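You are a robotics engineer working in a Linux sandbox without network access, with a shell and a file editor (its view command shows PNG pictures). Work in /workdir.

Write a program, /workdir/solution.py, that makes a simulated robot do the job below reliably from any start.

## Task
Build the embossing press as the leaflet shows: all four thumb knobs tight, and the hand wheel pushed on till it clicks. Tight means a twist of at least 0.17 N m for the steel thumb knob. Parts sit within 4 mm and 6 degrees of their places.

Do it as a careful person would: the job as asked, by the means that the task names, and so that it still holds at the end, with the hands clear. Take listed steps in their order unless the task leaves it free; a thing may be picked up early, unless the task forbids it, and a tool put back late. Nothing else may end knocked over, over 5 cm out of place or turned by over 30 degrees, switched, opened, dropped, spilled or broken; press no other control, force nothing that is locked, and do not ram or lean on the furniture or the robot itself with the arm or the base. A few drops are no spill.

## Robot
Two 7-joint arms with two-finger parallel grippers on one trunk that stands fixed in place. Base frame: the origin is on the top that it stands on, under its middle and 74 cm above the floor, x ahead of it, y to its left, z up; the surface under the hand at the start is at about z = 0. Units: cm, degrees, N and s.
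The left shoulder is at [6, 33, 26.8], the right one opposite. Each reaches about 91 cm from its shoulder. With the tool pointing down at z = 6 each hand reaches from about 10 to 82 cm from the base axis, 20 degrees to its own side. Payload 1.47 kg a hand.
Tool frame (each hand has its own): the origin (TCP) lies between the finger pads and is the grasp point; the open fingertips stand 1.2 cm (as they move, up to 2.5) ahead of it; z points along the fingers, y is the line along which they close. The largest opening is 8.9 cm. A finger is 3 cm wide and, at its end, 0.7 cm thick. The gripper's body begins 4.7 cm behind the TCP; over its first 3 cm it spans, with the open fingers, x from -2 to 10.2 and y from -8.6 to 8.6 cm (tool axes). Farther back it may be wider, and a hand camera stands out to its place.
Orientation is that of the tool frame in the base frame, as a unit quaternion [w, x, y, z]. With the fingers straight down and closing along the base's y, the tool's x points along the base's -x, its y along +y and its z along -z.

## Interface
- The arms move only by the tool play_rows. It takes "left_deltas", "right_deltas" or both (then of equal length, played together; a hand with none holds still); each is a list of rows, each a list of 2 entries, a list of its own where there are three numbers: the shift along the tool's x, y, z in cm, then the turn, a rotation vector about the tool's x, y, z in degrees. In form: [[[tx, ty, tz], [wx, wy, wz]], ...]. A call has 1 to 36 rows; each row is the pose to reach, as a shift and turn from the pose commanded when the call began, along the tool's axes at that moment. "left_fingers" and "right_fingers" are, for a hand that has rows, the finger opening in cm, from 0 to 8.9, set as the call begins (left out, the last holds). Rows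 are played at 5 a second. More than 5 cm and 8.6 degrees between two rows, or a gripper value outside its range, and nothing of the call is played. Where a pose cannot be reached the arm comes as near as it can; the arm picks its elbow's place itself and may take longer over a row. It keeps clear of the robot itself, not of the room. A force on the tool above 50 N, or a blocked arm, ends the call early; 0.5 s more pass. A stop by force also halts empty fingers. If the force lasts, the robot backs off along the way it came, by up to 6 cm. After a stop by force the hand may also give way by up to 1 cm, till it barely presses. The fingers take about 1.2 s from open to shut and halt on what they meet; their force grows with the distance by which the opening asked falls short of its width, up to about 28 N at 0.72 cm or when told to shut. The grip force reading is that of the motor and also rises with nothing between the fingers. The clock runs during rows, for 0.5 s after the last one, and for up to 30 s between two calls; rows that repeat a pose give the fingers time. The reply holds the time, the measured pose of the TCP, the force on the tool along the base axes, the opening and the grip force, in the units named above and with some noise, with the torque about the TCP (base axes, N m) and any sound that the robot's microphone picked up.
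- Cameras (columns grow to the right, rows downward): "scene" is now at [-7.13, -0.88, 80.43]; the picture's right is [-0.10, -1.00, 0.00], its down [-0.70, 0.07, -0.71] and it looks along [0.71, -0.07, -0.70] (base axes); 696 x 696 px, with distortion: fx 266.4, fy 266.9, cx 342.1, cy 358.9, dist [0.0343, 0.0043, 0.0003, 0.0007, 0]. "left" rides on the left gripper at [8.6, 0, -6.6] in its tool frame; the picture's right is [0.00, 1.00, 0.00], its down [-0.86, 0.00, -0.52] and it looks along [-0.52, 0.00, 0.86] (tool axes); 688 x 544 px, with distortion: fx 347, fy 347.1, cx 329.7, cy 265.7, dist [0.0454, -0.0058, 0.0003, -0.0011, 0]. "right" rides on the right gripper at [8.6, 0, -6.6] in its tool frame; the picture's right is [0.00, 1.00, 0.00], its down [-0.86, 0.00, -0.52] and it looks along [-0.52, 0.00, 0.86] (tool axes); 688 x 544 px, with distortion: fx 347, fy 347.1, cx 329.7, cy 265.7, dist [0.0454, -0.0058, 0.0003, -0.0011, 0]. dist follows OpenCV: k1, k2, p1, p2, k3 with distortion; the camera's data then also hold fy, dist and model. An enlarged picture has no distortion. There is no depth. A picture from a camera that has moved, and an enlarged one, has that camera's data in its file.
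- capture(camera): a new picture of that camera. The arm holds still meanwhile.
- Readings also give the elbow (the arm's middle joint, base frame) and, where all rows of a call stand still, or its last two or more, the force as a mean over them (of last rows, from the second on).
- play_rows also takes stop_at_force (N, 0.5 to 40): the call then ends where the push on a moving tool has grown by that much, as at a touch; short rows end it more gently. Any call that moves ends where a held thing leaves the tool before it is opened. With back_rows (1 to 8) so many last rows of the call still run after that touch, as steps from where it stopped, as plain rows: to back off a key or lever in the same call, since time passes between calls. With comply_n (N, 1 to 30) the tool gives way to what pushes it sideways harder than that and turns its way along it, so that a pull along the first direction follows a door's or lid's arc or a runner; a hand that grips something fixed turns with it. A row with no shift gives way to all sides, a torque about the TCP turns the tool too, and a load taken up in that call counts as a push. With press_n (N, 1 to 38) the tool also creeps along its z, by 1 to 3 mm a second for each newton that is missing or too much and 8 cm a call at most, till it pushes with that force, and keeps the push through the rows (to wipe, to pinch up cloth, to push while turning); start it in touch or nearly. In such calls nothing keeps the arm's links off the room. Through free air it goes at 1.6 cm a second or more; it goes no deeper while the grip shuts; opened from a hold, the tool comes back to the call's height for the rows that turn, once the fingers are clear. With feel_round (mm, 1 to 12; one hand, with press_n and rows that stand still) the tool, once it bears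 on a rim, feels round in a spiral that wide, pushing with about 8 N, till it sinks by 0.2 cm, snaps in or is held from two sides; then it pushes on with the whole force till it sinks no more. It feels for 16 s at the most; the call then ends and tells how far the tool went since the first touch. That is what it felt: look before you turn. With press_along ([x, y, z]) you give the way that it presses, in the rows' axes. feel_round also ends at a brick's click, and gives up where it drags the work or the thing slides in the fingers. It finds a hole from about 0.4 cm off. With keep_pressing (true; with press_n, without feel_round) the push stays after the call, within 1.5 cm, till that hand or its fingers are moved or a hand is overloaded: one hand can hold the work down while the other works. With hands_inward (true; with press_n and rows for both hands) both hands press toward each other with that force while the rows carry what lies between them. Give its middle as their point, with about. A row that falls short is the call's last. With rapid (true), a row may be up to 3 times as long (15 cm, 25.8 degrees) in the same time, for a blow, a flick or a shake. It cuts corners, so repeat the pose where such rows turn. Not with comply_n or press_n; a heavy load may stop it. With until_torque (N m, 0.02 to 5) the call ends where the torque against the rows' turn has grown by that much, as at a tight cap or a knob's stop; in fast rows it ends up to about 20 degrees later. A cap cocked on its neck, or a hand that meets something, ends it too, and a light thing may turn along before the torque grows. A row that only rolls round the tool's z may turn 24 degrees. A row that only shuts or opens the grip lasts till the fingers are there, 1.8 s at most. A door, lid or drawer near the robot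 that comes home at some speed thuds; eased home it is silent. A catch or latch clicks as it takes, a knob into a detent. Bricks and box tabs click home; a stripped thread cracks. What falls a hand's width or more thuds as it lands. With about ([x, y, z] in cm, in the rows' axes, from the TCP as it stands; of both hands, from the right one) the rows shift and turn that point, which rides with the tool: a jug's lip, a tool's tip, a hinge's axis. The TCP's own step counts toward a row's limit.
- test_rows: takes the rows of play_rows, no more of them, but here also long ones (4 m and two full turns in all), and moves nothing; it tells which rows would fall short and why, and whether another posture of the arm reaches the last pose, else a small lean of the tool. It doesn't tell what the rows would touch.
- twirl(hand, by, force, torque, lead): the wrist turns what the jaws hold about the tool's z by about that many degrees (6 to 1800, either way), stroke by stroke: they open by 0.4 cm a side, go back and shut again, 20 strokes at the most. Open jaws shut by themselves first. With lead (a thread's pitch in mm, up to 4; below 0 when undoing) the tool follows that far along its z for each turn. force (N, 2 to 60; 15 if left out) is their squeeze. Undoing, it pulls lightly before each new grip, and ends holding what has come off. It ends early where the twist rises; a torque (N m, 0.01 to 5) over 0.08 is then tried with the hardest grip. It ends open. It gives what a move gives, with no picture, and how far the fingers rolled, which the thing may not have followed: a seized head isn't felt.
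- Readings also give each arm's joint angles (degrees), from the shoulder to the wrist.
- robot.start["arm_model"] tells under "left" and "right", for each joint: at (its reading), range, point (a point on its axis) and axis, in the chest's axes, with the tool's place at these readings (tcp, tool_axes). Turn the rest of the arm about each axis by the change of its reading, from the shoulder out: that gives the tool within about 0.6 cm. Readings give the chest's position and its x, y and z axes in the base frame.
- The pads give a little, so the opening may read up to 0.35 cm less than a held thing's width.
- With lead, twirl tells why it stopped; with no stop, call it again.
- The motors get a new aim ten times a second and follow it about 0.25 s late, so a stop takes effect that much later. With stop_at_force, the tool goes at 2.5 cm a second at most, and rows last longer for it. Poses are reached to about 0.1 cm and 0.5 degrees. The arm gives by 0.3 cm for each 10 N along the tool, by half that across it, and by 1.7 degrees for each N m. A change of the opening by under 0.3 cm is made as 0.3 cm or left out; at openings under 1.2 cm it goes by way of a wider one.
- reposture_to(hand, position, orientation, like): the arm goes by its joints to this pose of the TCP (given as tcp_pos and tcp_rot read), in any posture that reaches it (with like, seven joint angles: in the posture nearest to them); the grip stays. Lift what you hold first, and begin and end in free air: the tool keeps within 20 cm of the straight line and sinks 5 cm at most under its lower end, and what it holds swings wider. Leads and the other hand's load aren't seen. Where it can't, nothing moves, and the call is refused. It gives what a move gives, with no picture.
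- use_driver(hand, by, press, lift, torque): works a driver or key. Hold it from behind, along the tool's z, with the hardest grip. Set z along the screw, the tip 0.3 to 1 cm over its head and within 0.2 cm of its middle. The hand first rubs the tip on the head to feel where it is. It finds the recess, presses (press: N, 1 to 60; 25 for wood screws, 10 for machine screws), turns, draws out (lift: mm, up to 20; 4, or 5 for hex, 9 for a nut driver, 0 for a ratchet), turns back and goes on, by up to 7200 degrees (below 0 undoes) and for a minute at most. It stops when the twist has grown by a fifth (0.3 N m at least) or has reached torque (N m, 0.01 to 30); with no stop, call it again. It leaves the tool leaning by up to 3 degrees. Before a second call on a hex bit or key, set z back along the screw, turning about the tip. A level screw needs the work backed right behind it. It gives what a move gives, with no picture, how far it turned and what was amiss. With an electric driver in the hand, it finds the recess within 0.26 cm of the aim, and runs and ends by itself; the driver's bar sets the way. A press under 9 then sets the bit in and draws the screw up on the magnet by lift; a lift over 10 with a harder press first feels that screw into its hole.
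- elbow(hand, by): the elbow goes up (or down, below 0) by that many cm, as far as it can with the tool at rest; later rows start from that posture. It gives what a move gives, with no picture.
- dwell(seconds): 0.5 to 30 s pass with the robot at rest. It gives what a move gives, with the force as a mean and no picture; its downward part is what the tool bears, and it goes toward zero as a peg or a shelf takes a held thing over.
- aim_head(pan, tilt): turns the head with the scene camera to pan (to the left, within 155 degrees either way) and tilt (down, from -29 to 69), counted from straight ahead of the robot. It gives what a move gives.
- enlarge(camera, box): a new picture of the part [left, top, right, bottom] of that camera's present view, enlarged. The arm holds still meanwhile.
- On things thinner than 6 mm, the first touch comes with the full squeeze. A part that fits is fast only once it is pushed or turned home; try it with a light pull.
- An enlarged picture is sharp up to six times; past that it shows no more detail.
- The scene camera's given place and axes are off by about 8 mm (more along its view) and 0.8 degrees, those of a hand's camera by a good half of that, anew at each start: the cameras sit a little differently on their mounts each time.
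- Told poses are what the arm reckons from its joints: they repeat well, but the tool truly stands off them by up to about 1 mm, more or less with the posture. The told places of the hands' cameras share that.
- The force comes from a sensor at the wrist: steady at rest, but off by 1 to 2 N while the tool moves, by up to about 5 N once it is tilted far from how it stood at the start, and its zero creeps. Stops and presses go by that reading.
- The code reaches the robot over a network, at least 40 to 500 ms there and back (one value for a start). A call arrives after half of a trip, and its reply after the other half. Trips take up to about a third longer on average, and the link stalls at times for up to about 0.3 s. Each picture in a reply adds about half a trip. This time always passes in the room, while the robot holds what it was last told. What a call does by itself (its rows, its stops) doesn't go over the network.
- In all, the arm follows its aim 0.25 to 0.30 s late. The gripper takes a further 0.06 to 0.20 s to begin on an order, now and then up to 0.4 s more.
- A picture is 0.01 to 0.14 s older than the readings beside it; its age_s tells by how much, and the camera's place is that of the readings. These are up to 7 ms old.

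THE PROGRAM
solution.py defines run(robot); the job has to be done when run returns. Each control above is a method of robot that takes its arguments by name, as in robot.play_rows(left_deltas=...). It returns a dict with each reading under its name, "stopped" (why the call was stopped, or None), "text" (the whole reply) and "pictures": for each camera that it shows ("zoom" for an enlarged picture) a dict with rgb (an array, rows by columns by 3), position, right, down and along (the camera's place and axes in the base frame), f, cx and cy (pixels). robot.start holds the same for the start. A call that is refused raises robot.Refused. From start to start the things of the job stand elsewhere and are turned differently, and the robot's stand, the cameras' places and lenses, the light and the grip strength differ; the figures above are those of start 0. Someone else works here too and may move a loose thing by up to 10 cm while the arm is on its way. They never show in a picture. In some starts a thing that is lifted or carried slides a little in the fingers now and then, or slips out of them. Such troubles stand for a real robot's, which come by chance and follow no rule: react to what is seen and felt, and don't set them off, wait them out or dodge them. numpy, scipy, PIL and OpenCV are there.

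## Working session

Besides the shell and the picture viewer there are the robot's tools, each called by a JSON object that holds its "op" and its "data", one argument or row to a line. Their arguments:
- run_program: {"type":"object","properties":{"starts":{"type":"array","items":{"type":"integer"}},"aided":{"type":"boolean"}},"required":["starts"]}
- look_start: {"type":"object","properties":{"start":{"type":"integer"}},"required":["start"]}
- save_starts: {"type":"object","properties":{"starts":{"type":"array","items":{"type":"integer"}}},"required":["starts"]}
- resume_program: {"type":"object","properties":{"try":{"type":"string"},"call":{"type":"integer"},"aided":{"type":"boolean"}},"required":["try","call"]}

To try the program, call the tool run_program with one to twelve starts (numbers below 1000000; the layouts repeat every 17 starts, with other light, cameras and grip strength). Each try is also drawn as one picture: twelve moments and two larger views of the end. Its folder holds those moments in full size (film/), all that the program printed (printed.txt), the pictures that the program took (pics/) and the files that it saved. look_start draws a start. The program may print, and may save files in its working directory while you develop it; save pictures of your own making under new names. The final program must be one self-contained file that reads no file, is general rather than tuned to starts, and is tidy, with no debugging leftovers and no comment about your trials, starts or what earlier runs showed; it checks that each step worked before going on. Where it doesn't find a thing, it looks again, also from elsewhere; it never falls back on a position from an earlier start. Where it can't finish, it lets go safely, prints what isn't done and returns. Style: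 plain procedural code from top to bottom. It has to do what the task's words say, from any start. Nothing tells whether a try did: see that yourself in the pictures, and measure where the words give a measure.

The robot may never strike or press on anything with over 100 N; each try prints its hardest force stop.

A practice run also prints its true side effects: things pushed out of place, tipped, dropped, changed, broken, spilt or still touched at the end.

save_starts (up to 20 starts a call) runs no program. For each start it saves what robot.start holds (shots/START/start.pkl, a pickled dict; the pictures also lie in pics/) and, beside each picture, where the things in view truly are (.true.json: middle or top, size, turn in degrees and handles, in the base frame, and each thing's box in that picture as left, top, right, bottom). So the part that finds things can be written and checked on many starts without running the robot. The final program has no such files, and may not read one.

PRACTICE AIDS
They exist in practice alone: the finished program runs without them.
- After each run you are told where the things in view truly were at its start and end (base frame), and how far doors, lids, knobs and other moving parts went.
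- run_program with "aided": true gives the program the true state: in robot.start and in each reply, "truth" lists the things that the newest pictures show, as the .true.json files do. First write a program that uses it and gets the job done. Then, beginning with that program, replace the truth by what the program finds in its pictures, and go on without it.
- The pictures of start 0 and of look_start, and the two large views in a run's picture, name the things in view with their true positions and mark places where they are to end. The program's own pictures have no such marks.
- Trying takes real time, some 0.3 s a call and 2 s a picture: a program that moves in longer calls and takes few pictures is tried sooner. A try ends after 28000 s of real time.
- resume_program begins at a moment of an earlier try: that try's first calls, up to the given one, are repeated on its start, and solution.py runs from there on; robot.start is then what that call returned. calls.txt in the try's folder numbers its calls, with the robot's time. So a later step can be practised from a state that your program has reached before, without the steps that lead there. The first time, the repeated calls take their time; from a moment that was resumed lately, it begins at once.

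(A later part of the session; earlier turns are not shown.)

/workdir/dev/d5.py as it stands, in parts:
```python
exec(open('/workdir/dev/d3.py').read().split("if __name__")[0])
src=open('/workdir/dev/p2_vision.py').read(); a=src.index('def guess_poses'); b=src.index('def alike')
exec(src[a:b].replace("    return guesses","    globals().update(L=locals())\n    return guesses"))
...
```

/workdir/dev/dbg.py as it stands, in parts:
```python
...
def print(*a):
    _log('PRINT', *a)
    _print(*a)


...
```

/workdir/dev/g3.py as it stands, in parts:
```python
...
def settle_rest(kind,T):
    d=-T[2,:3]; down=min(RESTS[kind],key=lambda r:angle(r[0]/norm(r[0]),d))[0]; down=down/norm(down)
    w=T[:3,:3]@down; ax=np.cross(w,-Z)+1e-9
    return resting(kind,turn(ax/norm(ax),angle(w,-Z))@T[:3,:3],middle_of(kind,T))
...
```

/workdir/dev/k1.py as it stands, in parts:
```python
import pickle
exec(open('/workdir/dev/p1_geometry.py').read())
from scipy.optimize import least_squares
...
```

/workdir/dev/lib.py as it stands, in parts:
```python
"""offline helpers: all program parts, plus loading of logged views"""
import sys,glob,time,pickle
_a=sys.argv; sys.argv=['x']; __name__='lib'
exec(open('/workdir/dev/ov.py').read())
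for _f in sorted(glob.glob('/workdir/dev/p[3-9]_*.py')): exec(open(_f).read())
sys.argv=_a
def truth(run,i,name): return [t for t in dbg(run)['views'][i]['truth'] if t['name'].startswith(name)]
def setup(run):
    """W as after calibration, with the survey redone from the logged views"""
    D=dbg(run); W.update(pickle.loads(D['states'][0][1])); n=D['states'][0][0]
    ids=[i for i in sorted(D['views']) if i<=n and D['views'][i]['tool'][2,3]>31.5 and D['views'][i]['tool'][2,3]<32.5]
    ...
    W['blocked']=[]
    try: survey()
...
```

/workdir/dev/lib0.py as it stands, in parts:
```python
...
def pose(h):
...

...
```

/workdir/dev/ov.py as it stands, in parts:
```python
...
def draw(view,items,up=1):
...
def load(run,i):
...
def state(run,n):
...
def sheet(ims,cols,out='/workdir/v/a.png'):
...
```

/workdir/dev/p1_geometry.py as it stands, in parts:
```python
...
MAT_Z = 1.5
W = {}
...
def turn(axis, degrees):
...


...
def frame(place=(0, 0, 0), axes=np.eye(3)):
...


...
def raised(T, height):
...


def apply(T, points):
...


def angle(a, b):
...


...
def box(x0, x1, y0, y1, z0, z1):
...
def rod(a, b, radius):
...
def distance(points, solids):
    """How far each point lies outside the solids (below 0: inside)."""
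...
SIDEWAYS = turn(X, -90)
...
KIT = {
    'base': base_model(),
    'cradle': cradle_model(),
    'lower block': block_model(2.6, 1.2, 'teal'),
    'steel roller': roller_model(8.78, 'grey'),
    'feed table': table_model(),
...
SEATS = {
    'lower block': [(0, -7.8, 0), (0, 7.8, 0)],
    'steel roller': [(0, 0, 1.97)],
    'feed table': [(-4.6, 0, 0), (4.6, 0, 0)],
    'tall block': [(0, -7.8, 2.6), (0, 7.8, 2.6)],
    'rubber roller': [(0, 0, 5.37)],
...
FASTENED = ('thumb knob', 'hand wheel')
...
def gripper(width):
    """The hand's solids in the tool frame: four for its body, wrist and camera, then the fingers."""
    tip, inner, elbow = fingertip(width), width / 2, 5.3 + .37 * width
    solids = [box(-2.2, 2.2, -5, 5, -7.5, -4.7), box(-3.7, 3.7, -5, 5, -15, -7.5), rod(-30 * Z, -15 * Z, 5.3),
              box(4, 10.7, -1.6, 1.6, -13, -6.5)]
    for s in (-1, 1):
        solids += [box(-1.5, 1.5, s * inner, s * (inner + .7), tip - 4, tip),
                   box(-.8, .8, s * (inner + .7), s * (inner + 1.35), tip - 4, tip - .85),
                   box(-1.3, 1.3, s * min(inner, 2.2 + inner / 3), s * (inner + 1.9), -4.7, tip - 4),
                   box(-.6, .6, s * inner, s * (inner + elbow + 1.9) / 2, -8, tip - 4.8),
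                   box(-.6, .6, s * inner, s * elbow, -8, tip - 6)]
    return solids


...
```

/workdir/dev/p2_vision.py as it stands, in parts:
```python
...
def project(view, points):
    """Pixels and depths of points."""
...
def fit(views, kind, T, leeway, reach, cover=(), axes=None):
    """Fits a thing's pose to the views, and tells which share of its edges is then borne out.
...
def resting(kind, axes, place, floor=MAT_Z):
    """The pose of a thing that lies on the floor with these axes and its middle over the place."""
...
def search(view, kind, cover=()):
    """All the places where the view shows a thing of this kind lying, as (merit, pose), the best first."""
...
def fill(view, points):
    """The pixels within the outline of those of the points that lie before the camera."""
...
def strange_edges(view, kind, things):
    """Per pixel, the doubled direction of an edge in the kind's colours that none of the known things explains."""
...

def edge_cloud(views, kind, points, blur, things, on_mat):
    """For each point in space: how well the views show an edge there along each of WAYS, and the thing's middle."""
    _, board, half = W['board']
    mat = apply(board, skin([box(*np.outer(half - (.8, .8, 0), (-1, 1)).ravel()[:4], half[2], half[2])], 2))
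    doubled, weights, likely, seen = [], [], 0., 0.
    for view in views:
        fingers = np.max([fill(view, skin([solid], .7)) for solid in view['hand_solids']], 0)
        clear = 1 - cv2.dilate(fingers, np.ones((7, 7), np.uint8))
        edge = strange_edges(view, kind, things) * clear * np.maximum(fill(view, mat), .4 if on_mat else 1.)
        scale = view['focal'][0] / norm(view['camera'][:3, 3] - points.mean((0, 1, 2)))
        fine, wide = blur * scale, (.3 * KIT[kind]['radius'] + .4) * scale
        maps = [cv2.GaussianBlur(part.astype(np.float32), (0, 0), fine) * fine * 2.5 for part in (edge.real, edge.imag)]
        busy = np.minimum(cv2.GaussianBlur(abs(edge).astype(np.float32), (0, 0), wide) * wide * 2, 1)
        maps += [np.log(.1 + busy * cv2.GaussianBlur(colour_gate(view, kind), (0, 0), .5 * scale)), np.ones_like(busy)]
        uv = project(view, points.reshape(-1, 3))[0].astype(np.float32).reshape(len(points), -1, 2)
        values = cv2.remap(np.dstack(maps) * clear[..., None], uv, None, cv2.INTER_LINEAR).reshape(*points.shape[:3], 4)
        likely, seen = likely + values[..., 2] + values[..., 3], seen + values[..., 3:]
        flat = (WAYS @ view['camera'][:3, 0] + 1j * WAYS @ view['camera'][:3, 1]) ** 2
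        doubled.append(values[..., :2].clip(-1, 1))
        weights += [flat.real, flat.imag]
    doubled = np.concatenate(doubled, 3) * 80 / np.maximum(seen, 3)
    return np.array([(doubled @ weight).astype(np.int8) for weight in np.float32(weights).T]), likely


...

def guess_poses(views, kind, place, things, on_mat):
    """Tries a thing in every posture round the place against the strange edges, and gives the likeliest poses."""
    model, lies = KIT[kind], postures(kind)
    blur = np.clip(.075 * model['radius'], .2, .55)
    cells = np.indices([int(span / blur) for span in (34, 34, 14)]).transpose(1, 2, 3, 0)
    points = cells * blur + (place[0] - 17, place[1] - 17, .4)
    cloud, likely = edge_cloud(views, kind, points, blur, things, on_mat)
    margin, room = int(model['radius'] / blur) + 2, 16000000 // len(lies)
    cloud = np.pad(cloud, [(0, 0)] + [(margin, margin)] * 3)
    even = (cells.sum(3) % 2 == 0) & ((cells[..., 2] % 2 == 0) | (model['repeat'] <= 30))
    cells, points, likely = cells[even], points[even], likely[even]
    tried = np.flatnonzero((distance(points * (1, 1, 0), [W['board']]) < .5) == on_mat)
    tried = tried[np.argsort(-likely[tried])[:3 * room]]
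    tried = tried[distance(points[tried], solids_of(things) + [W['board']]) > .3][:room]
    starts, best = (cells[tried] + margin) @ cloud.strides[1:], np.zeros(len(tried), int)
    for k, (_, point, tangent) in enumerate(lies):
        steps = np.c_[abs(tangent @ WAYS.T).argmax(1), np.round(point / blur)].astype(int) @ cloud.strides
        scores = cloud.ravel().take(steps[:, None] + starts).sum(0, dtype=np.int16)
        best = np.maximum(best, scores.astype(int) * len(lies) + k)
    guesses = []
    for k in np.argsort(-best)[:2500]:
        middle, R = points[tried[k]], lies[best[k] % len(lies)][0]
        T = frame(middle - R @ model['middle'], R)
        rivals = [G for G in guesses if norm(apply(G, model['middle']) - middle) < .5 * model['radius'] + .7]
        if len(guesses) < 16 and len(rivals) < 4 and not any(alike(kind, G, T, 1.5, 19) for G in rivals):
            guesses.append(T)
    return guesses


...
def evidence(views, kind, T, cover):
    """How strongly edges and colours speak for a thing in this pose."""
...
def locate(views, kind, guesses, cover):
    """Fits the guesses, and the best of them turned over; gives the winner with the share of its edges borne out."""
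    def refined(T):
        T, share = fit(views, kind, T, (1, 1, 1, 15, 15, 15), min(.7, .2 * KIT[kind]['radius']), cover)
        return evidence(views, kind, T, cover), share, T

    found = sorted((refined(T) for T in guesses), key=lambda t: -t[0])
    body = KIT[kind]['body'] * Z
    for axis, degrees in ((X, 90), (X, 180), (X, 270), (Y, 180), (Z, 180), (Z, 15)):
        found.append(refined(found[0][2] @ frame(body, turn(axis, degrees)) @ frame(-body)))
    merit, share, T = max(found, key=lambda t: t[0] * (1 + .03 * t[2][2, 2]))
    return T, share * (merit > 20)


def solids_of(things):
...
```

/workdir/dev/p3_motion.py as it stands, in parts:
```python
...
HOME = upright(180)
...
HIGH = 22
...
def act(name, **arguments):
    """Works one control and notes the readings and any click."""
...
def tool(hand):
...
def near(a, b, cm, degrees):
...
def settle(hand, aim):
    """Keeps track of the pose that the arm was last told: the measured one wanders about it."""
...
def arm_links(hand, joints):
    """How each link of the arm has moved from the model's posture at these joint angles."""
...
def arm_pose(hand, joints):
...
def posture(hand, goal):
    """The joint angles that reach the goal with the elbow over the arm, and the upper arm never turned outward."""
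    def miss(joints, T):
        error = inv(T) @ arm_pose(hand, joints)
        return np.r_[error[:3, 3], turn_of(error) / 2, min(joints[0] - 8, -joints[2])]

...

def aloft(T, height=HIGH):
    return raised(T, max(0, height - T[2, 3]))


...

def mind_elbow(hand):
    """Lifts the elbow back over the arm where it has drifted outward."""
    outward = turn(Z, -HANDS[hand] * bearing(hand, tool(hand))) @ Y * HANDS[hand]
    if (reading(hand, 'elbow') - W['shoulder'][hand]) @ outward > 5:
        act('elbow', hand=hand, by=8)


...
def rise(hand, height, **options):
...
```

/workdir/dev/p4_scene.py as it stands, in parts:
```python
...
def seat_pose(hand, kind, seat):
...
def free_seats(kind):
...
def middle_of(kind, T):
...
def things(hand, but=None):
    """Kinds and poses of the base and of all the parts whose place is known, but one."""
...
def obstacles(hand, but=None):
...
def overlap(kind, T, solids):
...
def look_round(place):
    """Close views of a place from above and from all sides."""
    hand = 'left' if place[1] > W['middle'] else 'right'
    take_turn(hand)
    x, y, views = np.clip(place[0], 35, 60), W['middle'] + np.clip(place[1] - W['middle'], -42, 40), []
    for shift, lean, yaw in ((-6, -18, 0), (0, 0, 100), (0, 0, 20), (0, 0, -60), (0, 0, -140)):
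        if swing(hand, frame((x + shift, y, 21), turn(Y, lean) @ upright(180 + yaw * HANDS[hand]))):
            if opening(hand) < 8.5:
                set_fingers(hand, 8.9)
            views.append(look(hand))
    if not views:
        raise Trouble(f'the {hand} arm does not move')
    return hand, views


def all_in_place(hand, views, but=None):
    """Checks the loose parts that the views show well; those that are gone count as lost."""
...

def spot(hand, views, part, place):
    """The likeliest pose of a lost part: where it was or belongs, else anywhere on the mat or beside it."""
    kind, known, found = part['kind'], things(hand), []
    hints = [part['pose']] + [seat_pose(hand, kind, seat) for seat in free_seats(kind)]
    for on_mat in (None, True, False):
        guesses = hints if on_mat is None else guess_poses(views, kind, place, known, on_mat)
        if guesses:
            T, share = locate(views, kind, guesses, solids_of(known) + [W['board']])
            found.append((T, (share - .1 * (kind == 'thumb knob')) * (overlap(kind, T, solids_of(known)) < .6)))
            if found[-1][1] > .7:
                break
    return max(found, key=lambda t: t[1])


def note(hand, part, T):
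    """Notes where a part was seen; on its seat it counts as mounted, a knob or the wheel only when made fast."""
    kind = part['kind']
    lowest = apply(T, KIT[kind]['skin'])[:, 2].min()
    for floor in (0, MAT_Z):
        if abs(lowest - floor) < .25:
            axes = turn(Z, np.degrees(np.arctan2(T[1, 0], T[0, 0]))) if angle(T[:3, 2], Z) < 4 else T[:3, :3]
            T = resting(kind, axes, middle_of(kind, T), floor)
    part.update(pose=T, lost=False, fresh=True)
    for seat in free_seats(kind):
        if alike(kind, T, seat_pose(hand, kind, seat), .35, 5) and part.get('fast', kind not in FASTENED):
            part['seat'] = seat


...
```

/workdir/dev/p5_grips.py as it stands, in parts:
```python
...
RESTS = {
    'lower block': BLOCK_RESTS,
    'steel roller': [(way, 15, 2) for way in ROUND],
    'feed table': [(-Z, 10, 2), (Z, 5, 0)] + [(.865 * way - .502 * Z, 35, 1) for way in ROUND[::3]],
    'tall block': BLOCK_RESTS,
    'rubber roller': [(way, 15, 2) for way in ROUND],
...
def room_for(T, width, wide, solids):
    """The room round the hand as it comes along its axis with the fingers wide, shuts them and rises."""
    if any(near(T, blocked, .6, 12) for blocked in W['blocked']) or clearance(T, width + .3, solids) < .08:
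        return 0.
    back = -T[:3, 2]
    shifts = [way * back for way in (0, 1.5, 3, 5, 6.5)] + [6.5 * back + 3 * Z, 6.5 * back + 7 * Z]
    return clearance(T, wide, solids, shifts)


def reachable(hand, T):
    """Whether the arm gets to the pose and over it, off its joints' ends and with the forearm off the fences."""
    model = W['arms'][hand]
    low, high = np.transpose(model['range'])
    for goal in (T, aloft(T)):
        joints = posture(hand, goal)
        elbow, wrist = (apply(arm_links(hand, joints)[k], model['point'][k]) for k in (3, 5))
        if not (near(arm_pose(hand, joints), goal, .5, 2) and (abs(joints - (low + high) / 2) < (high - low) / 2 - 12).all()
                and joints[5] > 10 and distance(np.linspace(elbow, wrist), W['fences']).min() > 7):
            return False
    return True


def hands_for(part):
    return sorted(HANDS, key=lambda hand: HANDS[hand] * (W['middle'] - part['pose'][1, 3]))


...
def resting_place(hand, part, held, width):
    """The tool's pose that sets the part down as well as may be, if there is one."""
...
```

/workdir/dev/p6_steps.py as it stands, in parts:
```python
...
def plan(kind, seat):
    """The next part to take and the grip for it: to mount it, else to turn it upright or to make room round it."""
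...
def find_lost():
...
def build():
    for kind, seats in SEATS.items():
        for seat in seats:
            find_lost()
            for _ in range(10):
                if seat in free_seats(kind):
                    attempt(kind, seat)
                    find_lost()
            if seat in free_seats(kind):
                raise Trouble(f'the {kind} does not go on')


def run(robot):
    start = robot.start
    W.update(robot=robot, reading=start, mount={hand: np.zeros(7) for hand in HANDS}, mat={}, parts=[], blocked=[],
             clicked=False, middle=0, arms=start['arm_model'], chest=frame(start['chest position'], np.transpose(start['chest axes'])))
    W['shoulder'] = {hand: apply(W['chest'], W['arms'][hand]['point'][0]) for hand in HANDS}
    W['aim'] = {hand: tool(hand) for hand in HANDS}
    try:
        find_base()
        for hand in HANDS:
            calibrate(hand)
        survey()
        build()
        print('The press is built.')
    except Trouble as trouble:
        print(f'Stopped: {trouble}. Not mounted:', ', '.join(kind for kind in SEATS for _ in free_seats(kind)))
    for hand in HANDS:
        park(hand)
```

```bash
cd /workdir/dev; python3 - <<'E'
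def sub(f,a,b):
    s=open(f).read(); assert s.count(a)==1,(f,a,s.count(a)); open(f,'w').write(s.replace(a,b))
def between(f,a,b,new):
    s=open(f).read(); i=s.index(a); j=s.index(b,i); open(f,'w').write(s[:i]+new+s[j:])
sub('p1_geometry.py',"box(-2.2, 2.2, -5, 5, -7.5, -4.7), box(-3.7, 3.7, -5, 5, -15, -7.5), rod(-30 * Z, -15 * Z, 5.3),","box(-2.4, 2.4, -5, 5, -7.5, -4.7), box(-4.5, 4.5, -5.5, 5.5, -15, -7), rod(-30 * Z, -15 * Z, 5.8),")
sub('p3_motion.py',"min(joints[0] - 8, -joints[2])","min(joints[0] - 12, -joints[2])")
between('p3_motion.py','def aloft(','def mind_elbow(','''def roomy(hand, joints):
    """Whether the arm in this posture stays off the wall behind it, the leaflet before its shoulder and the fences."""
    elbow, wrist = (apply(arm_links(hand, joints)[k], W['arms'][hand]['point'][k]) for k in (3, 5))
    room = distance(np.linspace(elbow, wrist), W['fences']) - np.linspace(10, 7)
    return elbow[0] > -7 and joints[1] < 40 + .4 * joints[0] and room.min() > 0


def aloft(T, height=HIGH):
    return raised(T, max(0, height - T[2, 3]))


def repose(hand, goal):
    """Goes to the goal by the joints, so that the elbow is over the arm; tells whether it got there."""
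    joints = posture(hand, goal)
    if not roomy(hand, joints):
        return False
    try:
        act('reposture_to', hand=hand, position=goal[:3, 3].tolist(), like=joints.clip(-174, 174).tolist(),
            orientation=np.roll(Rotation.from_matrix(goal[:3, :3]).as_quat(), 1).tolist())
    except Miss:
        W['aim'][hand] = tool(hand)
        return False
    settle(hand, goal)
    return near(tool(hand), goal, 1, 3)


def swing(hand, goal, height=HIGH):
    """Takes the hand up and to a high pose, if need be by way of an easy pose."""
    if tool(hand)[2, 3] < height - 2 and not rise(hand, height - tool(hand)[2, 3]):
        return False
    easy = frame((48, (goal[1, 3] + tool(hand)[1, 3]) / 2, height + 5), HOME)
    return repose(hand, goal) or (repose(hand, easy) and repose(hand, goal))


''')
between('p5_grips.py','def reachable(','def hands_for(','''def reachable(hand, T):
    """Whether the arm gets to the pose and over it, off its joints' ends and with room for its links."""
    low, high = np.transpose(W['arms'][hand]['range'])
    for goal in (T, aloft(T @ frame(-6.5 * Z))):
        joints = posture(hand, goal)
        within = (joints > low + 12).all() and (joints < high - 12).all() and joints[3] > 30 and joints[5] > 10
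        if not (within and near(arm_pose(hand, joints), goal, .5, 2) and roomy(hand, joints)):
            return False
    return True


''')
sub('p5_grips.py',"near(T, blocked, .6, 12)","near(T, blocked, 2.5, 12)")
sub('p6_steps.py',"""        for seat in seats:
            find_lost()
""","""        for seat in seats:
            W['blocked'] = []
            find_lost()
""")
sub('p6_steps.py',"parts=[], blocked=[],","parts=[], fences=[],")
sub('p4_scene.py',"frame((x + shift, y, 21)","frame((max(x + shift, 36 - lean / 5), y, 21)")
# search stages
sub('p2_vision.py',"def edge_cloud(views, kind, points, blur, things, on_mat):","def edge_cloud(views, kind, points, blur, things, beyond):")
sub('p2_vision.py',"np.maximum(fill(view, mat), .4 if on_mat else 1.)","np.maximum(fill(view, mat), beyond)")
sub('p2_vision.py','''def guess_poses(views, kind, place, things, on_mat):
    """Tries a thing in every posture round the place against the strange edges, and gives the likeliest poses."""''','''def guess_poses(views, kind, place, things, beyond):
    """Tries a thing in every posture round the place against the strange edges, and gives the likeliest poses.

    beyond is the weight of edges outside the mat; at 1 the thing is tried beside the mat, else on it.
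    """''')
sub('p2_vision.py',"edge_cloud(views, kind, points, blur, things, on_mat)","edge_cloud(views, kind, points, blur, things, beyond)")
sub('p2_vision.py',"< .5) == on_mat)","< .5) == (beyond < 1))")
between('p4_scene.py','def spot(','def note(','''def spot(hand, views, part, place):
    """The likeliest pose of a lost part, with a merit: where it was or belongs, else on the mat, else beside it."""
    kind, known, found = part['kind'], things(hand), []
    hints = [part['pose']] + [seat_pose(hand, kind, seat) for seat in free_seats(kind)]
    for beyond in (None, 0., .4, 1.):
        guesses = hints if beyond is None else guess_poses(views, kind, place, known, beyond)
        if guesses:
            T, share = locate(views, kind, guesses, solids_of(known) + [W['board']])
            points = apply(T, KIT[kind]['skin'])
            floating = distance(points, solids_of(known) + W['fences'][:2]).min() > .2
            sunk = points[:, 2].min() < -.3 or overlap(kind, T, solids_of(known)) > .6
            found.append((T, share - .15 * floating - .3 * sunk - .05 * (kind == 'thumb knob')))
            if found[-1][1] > .66:
                break
    return max(found, key=lambda t: t[1])


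''')
E
cat > k6.py <<'E'
exec(open('/workdir/dev/lib.py').read())
import re
NM={'lower block': 'lower b', 'tall block': 'tall b', 'bridge': 'press bridge', 'thumb knob': 'steel thumb'}
_loc=locate; OUT=[]
def locate(views,kind,guesses,cover):
    T,s=_loc(views,kind,guesses,cover); S=KIT[kind]['skin']; c=apply(T,(S.min(0)+S.max(0))/2)
    e=min([norm(c-t['centre']) for t in TR],default=-1)
    OUT.append(f'{s:.2f}{"*" if 0<=e<.4 else "?" if e<0 else ""}'+(f'({c[0]:.0f},{c[1]:.0f},{c[2]:.1f})' if s>.45 and not 0<=e<.4 else ''))
    return T,s
for run in sys.argv[2:]:
    lines=open(f'/workdir/runs/{run}/log.txt').read().split('\n'); n=None; cnt={}
    for l in lines:
        m=re.search(r'> find (.*) STATE (\d+)',l)
        if m: kind,n,k=m[1],int(m[2]),0
        m=re.search(r'spot \[([^]]*)\] (.*) share (\S+)',l)
        if m and n and sys.argv[1] in kind:
            k+=1; cnt[kind]=cnt.get(kind,0)+(k==1)
            if k>4 or cnt[kind]>3: continue
            W.clear(); state(run,n); ids=[int(x) for x in m[1].split(',')]; views=[load(run,i) for i in ids]; hand=views[0]['hand']
            part=next(p for p in W['parts'] if p['lost']); place=views[-1]['tool'][:2,3]
            TR=[t for i in ids for t in truth(run,i,NM.get(kind,kind))]
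            all_in_place(hand,views); OUT.clear()
            T,s=spot(hand,views,part,place); print(run[-2:],n,k,kind,'was',m[3],'->',round(s,2),' '.join(OUT),flush=True)
E
(timeout 570 python3 k6.py knob 018_start66 018_start63 018_start51 > /tmp/a.txt 2>&1 & timeout 570 python3 k6.py knob 018_start52 018_start55 018_start60 017_start46 > /tmp/b.txt 2>&1; wait); cat /tmp/a.txt /tmp/b.txt | cut -c1-200 | head -70
```

```text
66 54 1 thumb knob was 0.46 -> 0.37 0.00 0.46(55,17,4.0) 0.53(36,0,10.9) 0.42
66 54 2 thumb knob was 0.44 -> 0.94 0.00 0.99(49,0,1.3)
66 54 3 thumb knob was 0.59 -> 0.36 0.00 0.00 0.56(31,2,9.4) 0.49(27,6,0.4)
66 54 4 thumb knob was 0.54 -> 0.38 0.00 0.00 0.58(31,-2,11.9) 0.53(26,9,1.8)
63 53 1 thumb knob was 0.47 -> 0.62 0.00 0.67* 0.54(30,22,2.1) 0.57(29,22,0.9)
63 53 2 thumb knob was 0.46 -> 0.41 0.00 0.46(48,21,1.6) 0.41 0.46(28,14,1.5)
63 53 3 thumb knob was 0.40 -> 0.2 0.00 0.00 0.00 0.40
63 53 4 thumb knob was 0.54 -> 0.33 0.00 0.00 0.46(32,23,5.4) 0.53(30,22,3.2)
51 54 1 thumb knob was 0.57 -> 0.48 0.00 0.00* 0.55(32,20,4.5) 0.53(30,24,2.1)
51 54 2 thumb knob was 0.41 -> 0.34 0.00 0.00 0.54(30,2,3.5) 0.42
51 54 3 thumb knob was 0.46 -> 0.47 0.00 0.00 0.51(31,15,4.8) 0.52(29,20,1.1)
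51 54 4 thumb knob was 0.42 -> 0.27 0.00 0.00 0.47(31,18,4.3) 0.37
52 121 1 thumb knob was 0.49 -> 0.68 0.00 0.73*
52 121 2 thumb knob was 0.51 -> 0.64 0.00 0.69* 0.69* 0.52(22,16,10.2)
52 121 3 thumb knob was 0.67 -> 0.7 0.00 0.75*
52 167 1 thumb knob was 0.73 -> 0.81 0.86*
55 267 1 thumb knob was 0.64 -> 0.69 0.00 0.74*
55 293 1 thumb knob was 0.72 -> 0.79 0.00 0.84*
60 359 1 thumb knob was 0.57 -> 0.95 0.00 1.00(35,11,1.6)
60 359 2 thumb knob was 0.47 -> 0.33 0.00 0.38* 0.45(31,7,3.3) 0.50(23,21,10.5)
60 359 3 thumb knob was 0.75 -> 0.77 0.00 0.82*
60 403 1 thumb knob was 0.67 -> 0.7 0.75*
46 309 1 thumb knob was 0.80 -> 0.84 0.89*
46 333 1 thumb knob was 0.80 -> 0.82 0.00 0.87*
46 359 1 thumb knob was 0.78 -> 0.84 0.89*
```

```bash
cd /workdir/dev; cat > k7.py <<'E'
exec(open('/workdir/dev/lib.py').read())
kind='thumb knob'
ims=[]
for run,n,ids,c,tilt in (('018_start66',54,[57,59,61,63,65],(46.1,13.6,2.7),90),('018_start51',54,[57,59,61,63,65],(45.7,21.2,2.6),55),('018_start63',53,[57,59,61,63,65],(44.2,43.2,2.7),90)):
    W.clear(); state(run,n); views=[load(run,i) for i in ids]; hand=views[0]['hand']; print(all_in_place(hand,views),[p['kind'] for p in W['parts'] if p['lost']]); known=things(hand); cover=solids_of(known)+[W['board']]
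    G=guess_poses(views,kind,views[-1]['tool'][:2,3],known,0.)
    print([(middle_of(kind,T).round(1).tolist(),round(angle(T[:3,2],Z))) for T in G])
    res=[]
    for yaw in range(0,360,30):
        T=resting(kind,turn(Z,yaw)@turn(X,tilt),np.array(c)); T,s=fit(views,kind,T,(1,1,1,15,15,15),.3,cover); res.append((evidence(views,kind,T,cover),s,yaw,T))
    res.sort(key=lambda t:-t[0]); print([(round(e),round(s,2),y) for e,s,y,T in res]); T=res[0][3]; print(middle_of(kind,T),angle(T[:3,2],Z))
    for v in views:
        u=project(v,[c])[0][0].astype(int); im=draw(v,[(kind,T)],3); e=cv2.resize((abs(strange_edges(v,kind,known))>.1).astype(np.uint8),None,fx=3,fy=3,interpolation=0)
        im[e>0,0]=255
        ims.append(np.pad(im,((300,300),(300,300),(0,0)))[u[1]*3+160:u[1]*3+440,u[0]*3+160:u[0]*3+440])
sheet(ims,5)
E
python3 k7.py | cut -c1-700
```

```text
True ['thumb knob']
[([46.1, 13.7, 3.2], 165), ([45.9, 13.9, 2.8], 165), ([46.1, 13.5, 2.2], 15), ([46.1, 13.9, 2.6], 15), ([56.1, -3.7, 5.8], 60), ([45.7, 13.9, 1.8], 15), ([54.9, 16.3, 4.2], 75), ([45.7, 13.5, 3.8], 15), ([55.7, -4.1, 5.4], 105), ([57.5, -3.3, 6.0], 45), ([55.9, -4.1, 5.6], 135), ([56.5, -2.5, 7.0], 45), ([55.1, -4.1, 5.6], 105), ([46.1, 13.1, 3.8], 30), ([45.7, 13.5, 4.2], 165), ([54.9, -3.3, 6.6], 60)]
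[(247, np.float64(0.55), 210), (209, np.float64(0.47), 240), (-13, np.float64(0.34), 30), (-144, np.float64(0.22), 120), (-160, np.float64(0.22), 300), (-171, np.float64(0.2), 90), (-172, np.float64(0.2), 330), (-204, np.float64(0.18), 150), (-205, np.float64(0.18), 60), (-220, np.float64(0.16), 0), (-228, np.float64(0.16), 180), (-245, np.float64(0.15), 270)]
[46.13 13.61  2.7 ] 90.35219387838083
True ['thumb knob']
[([45.8, 21.2, 2.4], 165), ([45.8, 21.2, 3.2], 150), ([56.2, 6.4, 6.0], 60), ([45.6, 21.4, 2.0], 15), ([45.4, 21.2, 2.4], 30), ([54.8, 26.4, 4.2], 60), ([46.2, 20.8, 3.2], 15), ([45.6, 20.8, 1.8], 150), ([46.2, 20.8, 3.6], 165), ([56.2, 6.2, 5.8], 120), ([54.8, 6.4, 5.8], 60), ([54.2, 26.2, 5.4], 75), ([45.8, 20.8, 4.0], 165), ([55.4, 7.4, 7.0], 45), ([55.6, 7.0, 7.2], 75), ([38.2, 10.6, 3.0], 75)]
[(248, np.float64(0.62), 270), (-19, np.float64(0.32), 180), (-26, np.float64(0.31), 240), (-52, np.float64(0.29), 330), (-55, np.float64(0.29), 210), (-68, np.float64(0.27), 300), (-72, np.float64(0.25), 90), (-77, np.float64(0.26), 120), (-77, np.float64(0.25), 60), (-96, np.float64(0.24), 150), (-97, np.float64(0.25), 0), (-118, np.float64(0.18), 30)]
[45.62 21.18  2.72] 56.67411807843256
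True ['thumb knob']
[([44.0, 43.0, 3.0], 165), ([44.0, 42.8, 3.2], 165), ([43.8, 43.0, 2.4], 165), ([44.2, 43.0, 2.8], 15), ([43.6, 43.4, 1.8], 165), ([54.6, 36.4, 4.2], 75), ([35.2, 21.0, 3.0], 60), ([36.0, 21.4, 4.2], 60), ([44.2, 42.4, 3.8], 150), ([45.4, 42.8, 3.4], 120), ([43.4, 43.6, 1.8], 165), ([44.0, 43.0, 4.6], 165), ([36.8, 21.8, 5.4], 60), ([45.4, 43.0, 2.8], 75), ([44.2, 42.8, 4.6], 45), ([43.8, 44.0, 1.8], 15)]
[(388, np.float64(0.67), 0), (254, np.float64(0.58), 330), (-42, np.float64(0.27), 240), (-49, np.float64(0.24), 270), (-78, np.float64(0.17), 210), (-96, np.float64(0.26), 90), (-110, np.float64(0.26), 180), (-148, np.float64(0.23), 60), (-160, np.float64(0.21), 30), (-176, np.float64(0.19), 300), (-184, np.float64(0.2), 120), (-204, np.float64(0.18), 150)]
[44.08 43.16  2.66] 90.362828753807
```

View /workdir/v/a.png

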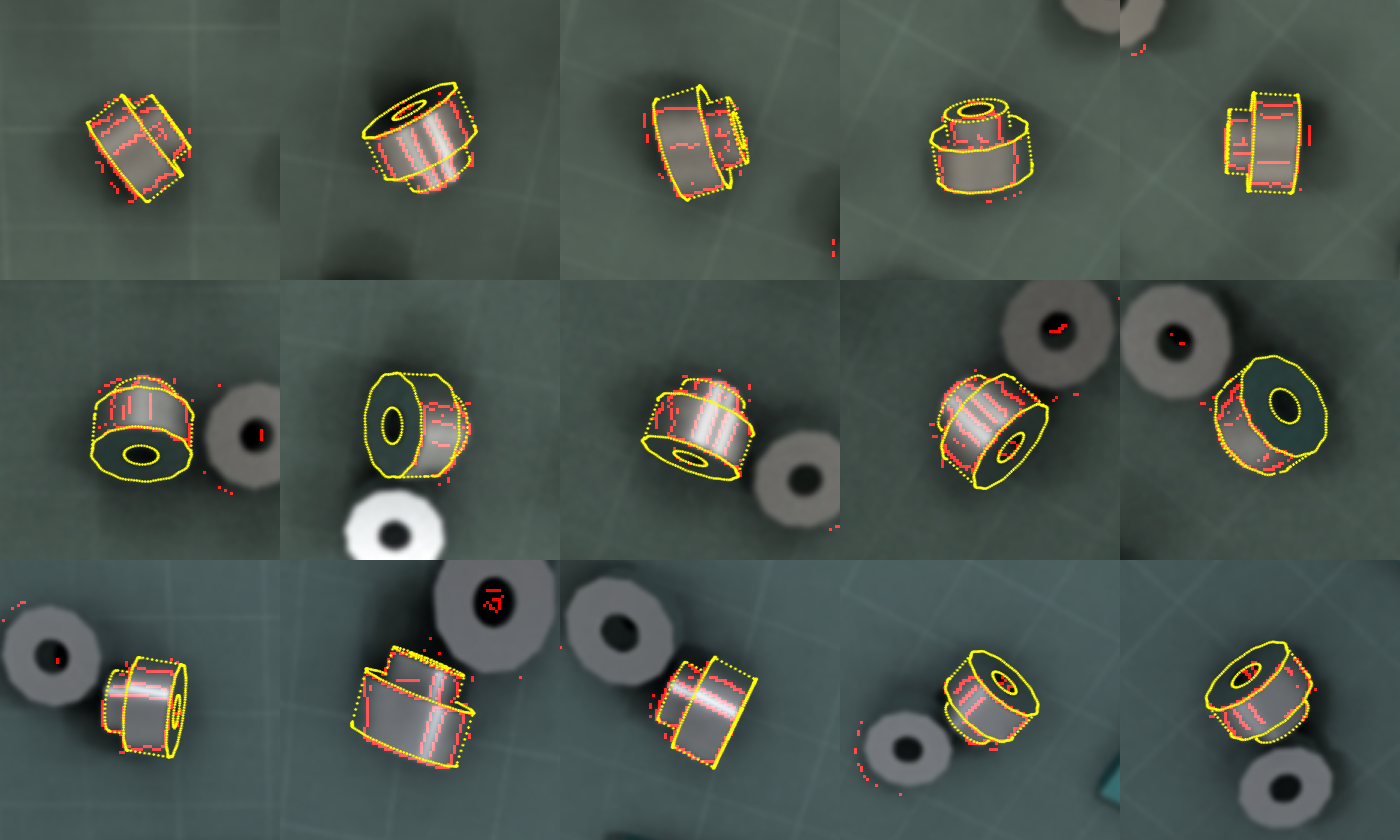

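```bash
cd /workdir/dev; cat > ed.py <<'E'
def sub(f,a,b):
    s=open(f).read(); assert s.count(a)==1,(f,a,s.count(a)); open(f,'w').write(s.replace(a,b))
def between(f,a,b,new):
    s=open(f).read(); i=s.index(a); j=s.index(b,i); open(f,'w').write(s[:i]+new+s[j:])
E
python3 - <<'E'
exec(open('ed.py').read())
between('p4_scene.py','def spot(','def note(','''def credit(kind, T, solids):
    """What speaks for a pose besides its edges: a part neither floats nor sinks in.

    A knob on the mat mirrors it and shows few edges, while elsewhere any clutter may look like one.
    """
    points = apply(T, KIT[kind]['skin'])
    gaps = distance(points, solids + W['fences'][:2])
    on_mat = abs(points[:, 2].min() - MAT_Z) < .2 and distance(points, W['fences'][:1]).min() < .2
    return -.15 * (gaps.min() > .2) - .3 * ((gaps < -.5).mean() > .1) + (kind == 'thumb knob') * (.12 if on_mat else -.05)


def spot(hand, views, part, place):
    """The likeliest pose of a lost part, with a merit: where it was or belongs, else on the mat, else beside it."""
    kind, known, found = part['kind'], things(hand), []
    hints = [part['pose']] + [seat_pose(hand, kind, seat) for seat in free_seats(kind)]
    for beyond in (None, 0., .4, 1.):
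        guesses = hints if beyond is None else guess_poses(views, kind, place, known, beyond)
        if guesses and kind == 'thumb knob' and beyond in (0, 1):
            guesses += [resting(kind, turn(Z, yaw) @ turn(X, tilt), middle_of(kind, guesses[0]), MAT_Z * (1 - beyond))
                        for tilt in (55, 90) for yaw in range(0, 360, 30)]
        if guesses:
            T, share = locate(views, kind, guesses, solids_of(known) + [W['board']])
            found.append((T, (share + credit(kind, T, solids_of(known))) * (overlap(kind, T, solids_of(known)) < .6)))
            if found[-1][1] > .68:
                break
    return max(found, key=lambda t: t[1])


''')
sub('p2_vision.py',"return T, share * (merit > 20)","return T, share * (merit > 40)")
E
(timeout 570 python3 k6.py knob 018_start66 018_start63 018_start51 > /tmp/a.txt 2>&1 & timeout 570 python3 k6.py knob 018_start52 018_start55 018_start60 017_start46 > /tmp/b.txt 2>&1; wait); cat /tmp/a.txt /tmp/b.txt | cut -c1-200 | head -70
```

```text
66 54 1 thumb knob was 0.46 -> 0.68 0.00 0.56* 0.53(36,0,10.9) 0.42
66 54 2 thumb knob was 0.44 -> 0.75 0.00 0.63*
66 54 3 thumb knob was 0.59 -> 0.63 0.00 0.51* 0.56(31,2,9.4) 0.49(27,6,0.4)
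66 54 4 thumb knob was 0.54 -> 0.75 0.00 0.63*
63 53 1 thumb knob was 0.47 -> 0.8 0.00 0.68*
63 53 2 thumb knob was 0.46 -> 0.26 0.00 0.00 0.41 0.46(28,14,1.5)
63 53 3 thumb knob was 0.40 -> 0.2 0.00 0.00 0.00 0.40
63 53 4 thumb knob was 0.54 -> 0.85 0.00 0.73*
51 54 1 thumb knob was 0.57 -> 0.74 0.00 0.62*
51 54 2 thumb knob was 0.41 -> 0.34 0.00 0.00 0.54(30,2,3.5) 0.42
51 54 3 thumb knob was 0.46 -> 0.47 0.00 0.00 0.51(31,15,4.8) 0.52(29,20,1.1)
51 54 4 thumb knob was 0.42 -> 0.27 0.00 0.00 0.47(31,18,4.3) 0.00
52 121 1 thumb knob was 0.49 -> 0.85 0.00 0.73*
52 121 2 thumb knob was 0.51 -> 0.81 0.00 0.69*
52 121 3 thumb knob was 0.67 -> 0.87 0.00 0.75*
52 167 1 thumb knob was 0.73 -> 0.98 0.86*
55 267 1 thumb knob was 0.64 -> 0.86 0.00 0.74*
55 293 1 thumb knob was 0.72 -> 0.96 0.00 0.84*
60 359 1 thumb knob was 0.57 -> 0.77 0.00 0.65*
60 359 2 thumb knob was 0.47 -> 0.75 0.00 0.63*
60 359 3 thumb knob was 0.75 -> 0.94 0.00 0.82*
60 403 1 thumb knob was 0.67 -> 0.87 0.75*
46 309 1 thumb knob was 0.80 -> 0.84 0.89*
46 333 1 thumb knob was 0.80 -> 0.99 0.00 0.87*
46 359 1 thumb knob was 0.78 -> 1.01 0.89*
```

```bash
cd /workdir/dev; cat > g6.py <<'E'
import sys; A=sys.argv[1:]; sys.argv=sys.argv[:1]
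exec(open('/workdir/dev/g3.py').read())
rng=np.random.default_rng(int(A[0])); base=[]
for run in ('017_start22','017_start30','017_start26'):
    W.clear(); setup(run); base.append(pickle.dumps({k:v for k,v in W.items()}))
steps=[(k,s) for k,ss in SEATS.items() for s in ss]
EXTRA={'thumb knob':[.82*X-.57*Z],'hand wheel':[.68*X-.73*Z],'feed table':[.707*Y-.707*Z]}
for it in range(int(A[1])):
    W.clear(); W.update(pickle.loads(base[it%3])); k=rng.integers(len(steps))
    if len(A)>2: k=rng.choice([i for i,s in enumerate(steps) if A[2] in s[0]])
    def nearest(kind,seat): return min((p for p in W['parts'] if p['kind']==kind and p['seat'] is None),key=lambda p:norm(p['pose'][:3,3]-seat_pose('left',kind,seat)[:3,3]))
    for kind,seat in steps[:k]: nearest(kind,seat)['seat']=seat
    kind,seat=steps[k]; part=nearest(kind,seat); solids=obstacles('left',part); o=middle_of(kind,part['pose'])
    downs=[r[0] for r in RESTS[kind]][:6]+EXTRA.get(kind,[])
    for _ in range(3000):
        d=downs[rng.integers(len(downs))]; d=d/norm(d); ax=np.cross(d,-Z)+1e-9*Y
        R=turn(Z,rng.normal(0,25)+180*rng.integers(2) if kind not in FASTENED else rng.uniform(0,360))@turn(ax/norm(ax),angle(d,-Z))
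        if 'roller' in kind: R=turn(Z,rng.normal(0,15))@SIDEWAYS
        T=resting(kind,R,o+rng.normal(0,3.5,3)); P=apply(T,KIT[kind]['skin'])
        if distance(P,solids).min()>0 and distance(np.array([middle_of(kind,T)*(1,1,0)]),[W['board']])[0]<-1.5: break
    else: continue
    part['pose']=T; t=time.process_time()
    others=[p for p in W['parts'] if p is not part and p['kind']==kind and p['seat'] is None]
    fake=tuple(apply(inv(W['base']['left']),T[:3,3])); out=[]
    for _ in range(8):
        fake=tuple(apply(inv(W['base']['left']),part['pose'][:3,3]))
        try: p,grip,mount=plan(kind,fake)
        except Trouble: out.append('STUCK'); break
        G=p['pose']@inv(grip['held']); s=f"{'' if p is part else p['kind']} {grip['hand'][0]} w{grip['width']} t{angle(G[:3,2],-Z):.0f}"
        if mount: out.append(s+(' ok' if p is part else ' STUCK-other')); break
        goal=resting_place(grip['hand'],p,grip['held'],grip['width'])
        if goal is None: out.append('NOPLACE'); break
        p['pose']=settle_rest(p['kind'],goal@grip['held']); out.append(s+f">{angle(p['pose'][:3,2],Z):.0f}")
    else: out.append('LOOP')
    print(it,round(W['middle']),k,kind,(middle_of(kind,T)-(0,W['middle'],0))[:2].round(),'up',T[:3,2].round(1),' |'.join(out),f'{time.process_time()-t:.0f}s',flush=True)
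E
(timeout 575 python3 g6.py 1 200 > /tmp/a.txt 2>&1 & (for k in block table wheel roller bridge; do timeout 300 python3 k6.py $k 018_start55 018_start60 018_start63 018_start66 018_start52; done) > /tmp/b.txt 2>&1 & sleep 578); wc -l /tmp/a.txt; grep -vE " ok [0-9]+s" /tmp/a.txt | sed -E 's/\[ +/[/g; s/ +/ /g' | cut -c1-220 | head -30; awk -F'|' '{print NF}' /tmp/a.txt | sort | uniq -c | tr '\n' ' '; awk '{ if ($0 !~ /\*/) print }' /tmp/b.txt | cut -c1-150 | head -30; wc -l /tmp/b.txt
```

```text
0 /tmp/a.txt
55 544 1 hand wheel was 0.77 -> 0.77 0.00? 0.77?(56,33,2.6)
55 570 1 hand wheel was 0.78 -> 0.78 0.78?(54,27,4.3)
55 597 1 hand wheel was 0.73 -> 0.73 0.73?(39,26,3.0)
60 511 1 hand wheel was 0.87 -> 0.87 0.00? 0.00? 0.00? 0.87?(51,58,1.5)
60 511 2 hand wheel was 0.83 -> 0.83 0.00? 0.00? 0.00? 0.83?(51,58,1.5)
60 547 1 hand wheel was 0.76 -> 0.76 0.76?(58,23,4.3)
60 574 1 hand wheel was 0.72 -> 0.72 0.72?(52,47,4.3)
63 337 1 hand wheel was 0.80 -> 0.8 0.00? 0.80?(58,45,3.5)
63 363 1 hand wheel was 0.89 -> 0.89 0.89?(47,41,2.9)
66 304 1 hand wheel was 0.89 -> 0.89 0.00? 0.89?(50,27,3.0)
52 241 1 hand wheel was 0.89 -> 0.89 0.00? 0.89?(56,26,3.5)
52 272 1 hand wheel was 0.88 -> 0.88 0.88?(56,27,3.5)
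52 299 1 hand wheel was 0.88 -> 0.88 0.00? 0.88?(54,26,3.0)
55 331 1 rubber roller was 0.00 -> 0.0 0.00 0.00 0.00 0.00
55 331 2 rubber roller was 0.00 -> 0.0 0.00 0.00 0.00 0.00
55 331 3 rubber roller was 0.00 -> -0.3 0.00 0.00 0.00 0.00
55 331 4 rubber roller was 0.00 -> -0.0 0.00 0.00 0.00 0.00
47 /tmp/b.txt
```

```bash
cd /workdir/dev; ps aux | grep -E "python" | head; wc -l p*.py; ls
```

```text
agent     7111  0.0  0.0   4320  2644 ?        S    02:45   0:00 grep -E python
  304 p1_geometry.py
  360 p2_vision.py
  222 p3_motion.py
  214 p4_scene.py
  205 p5_grips.py
  351 p6_steps.py
 1656 total
c1.py
c2.py
c3.py
cal005.pkl
cal007.pkl
d1.py
d2.py
d3.py
d3.sh
d4.py
d5.py
dbg.py
e1.py
e2.py
e3.py
e4.py
ed.py
g1.py
g2.py
g3.py
g4.py
g5.py
g6.py
k1.py
k2.py
k3.py
k4.py
k5.py
k6.py
k7.py
lg.sh
lib.py
lib0.py
m1.py
m2.py
m3.py
m4.py
m5.py
m6.py
mk.py
n1.py
n2.py
n3.py
old1
old2
ov.py
p1_geometry.py
p2_vision.py
p3_motion.py
p4_scene.py
p5_grips.py
p6_steps.py
r1.py
r2.py
show.py
sm.sh
sw.py
t1.py
t2.py
vis.py
x1.py
x_drop.py
```

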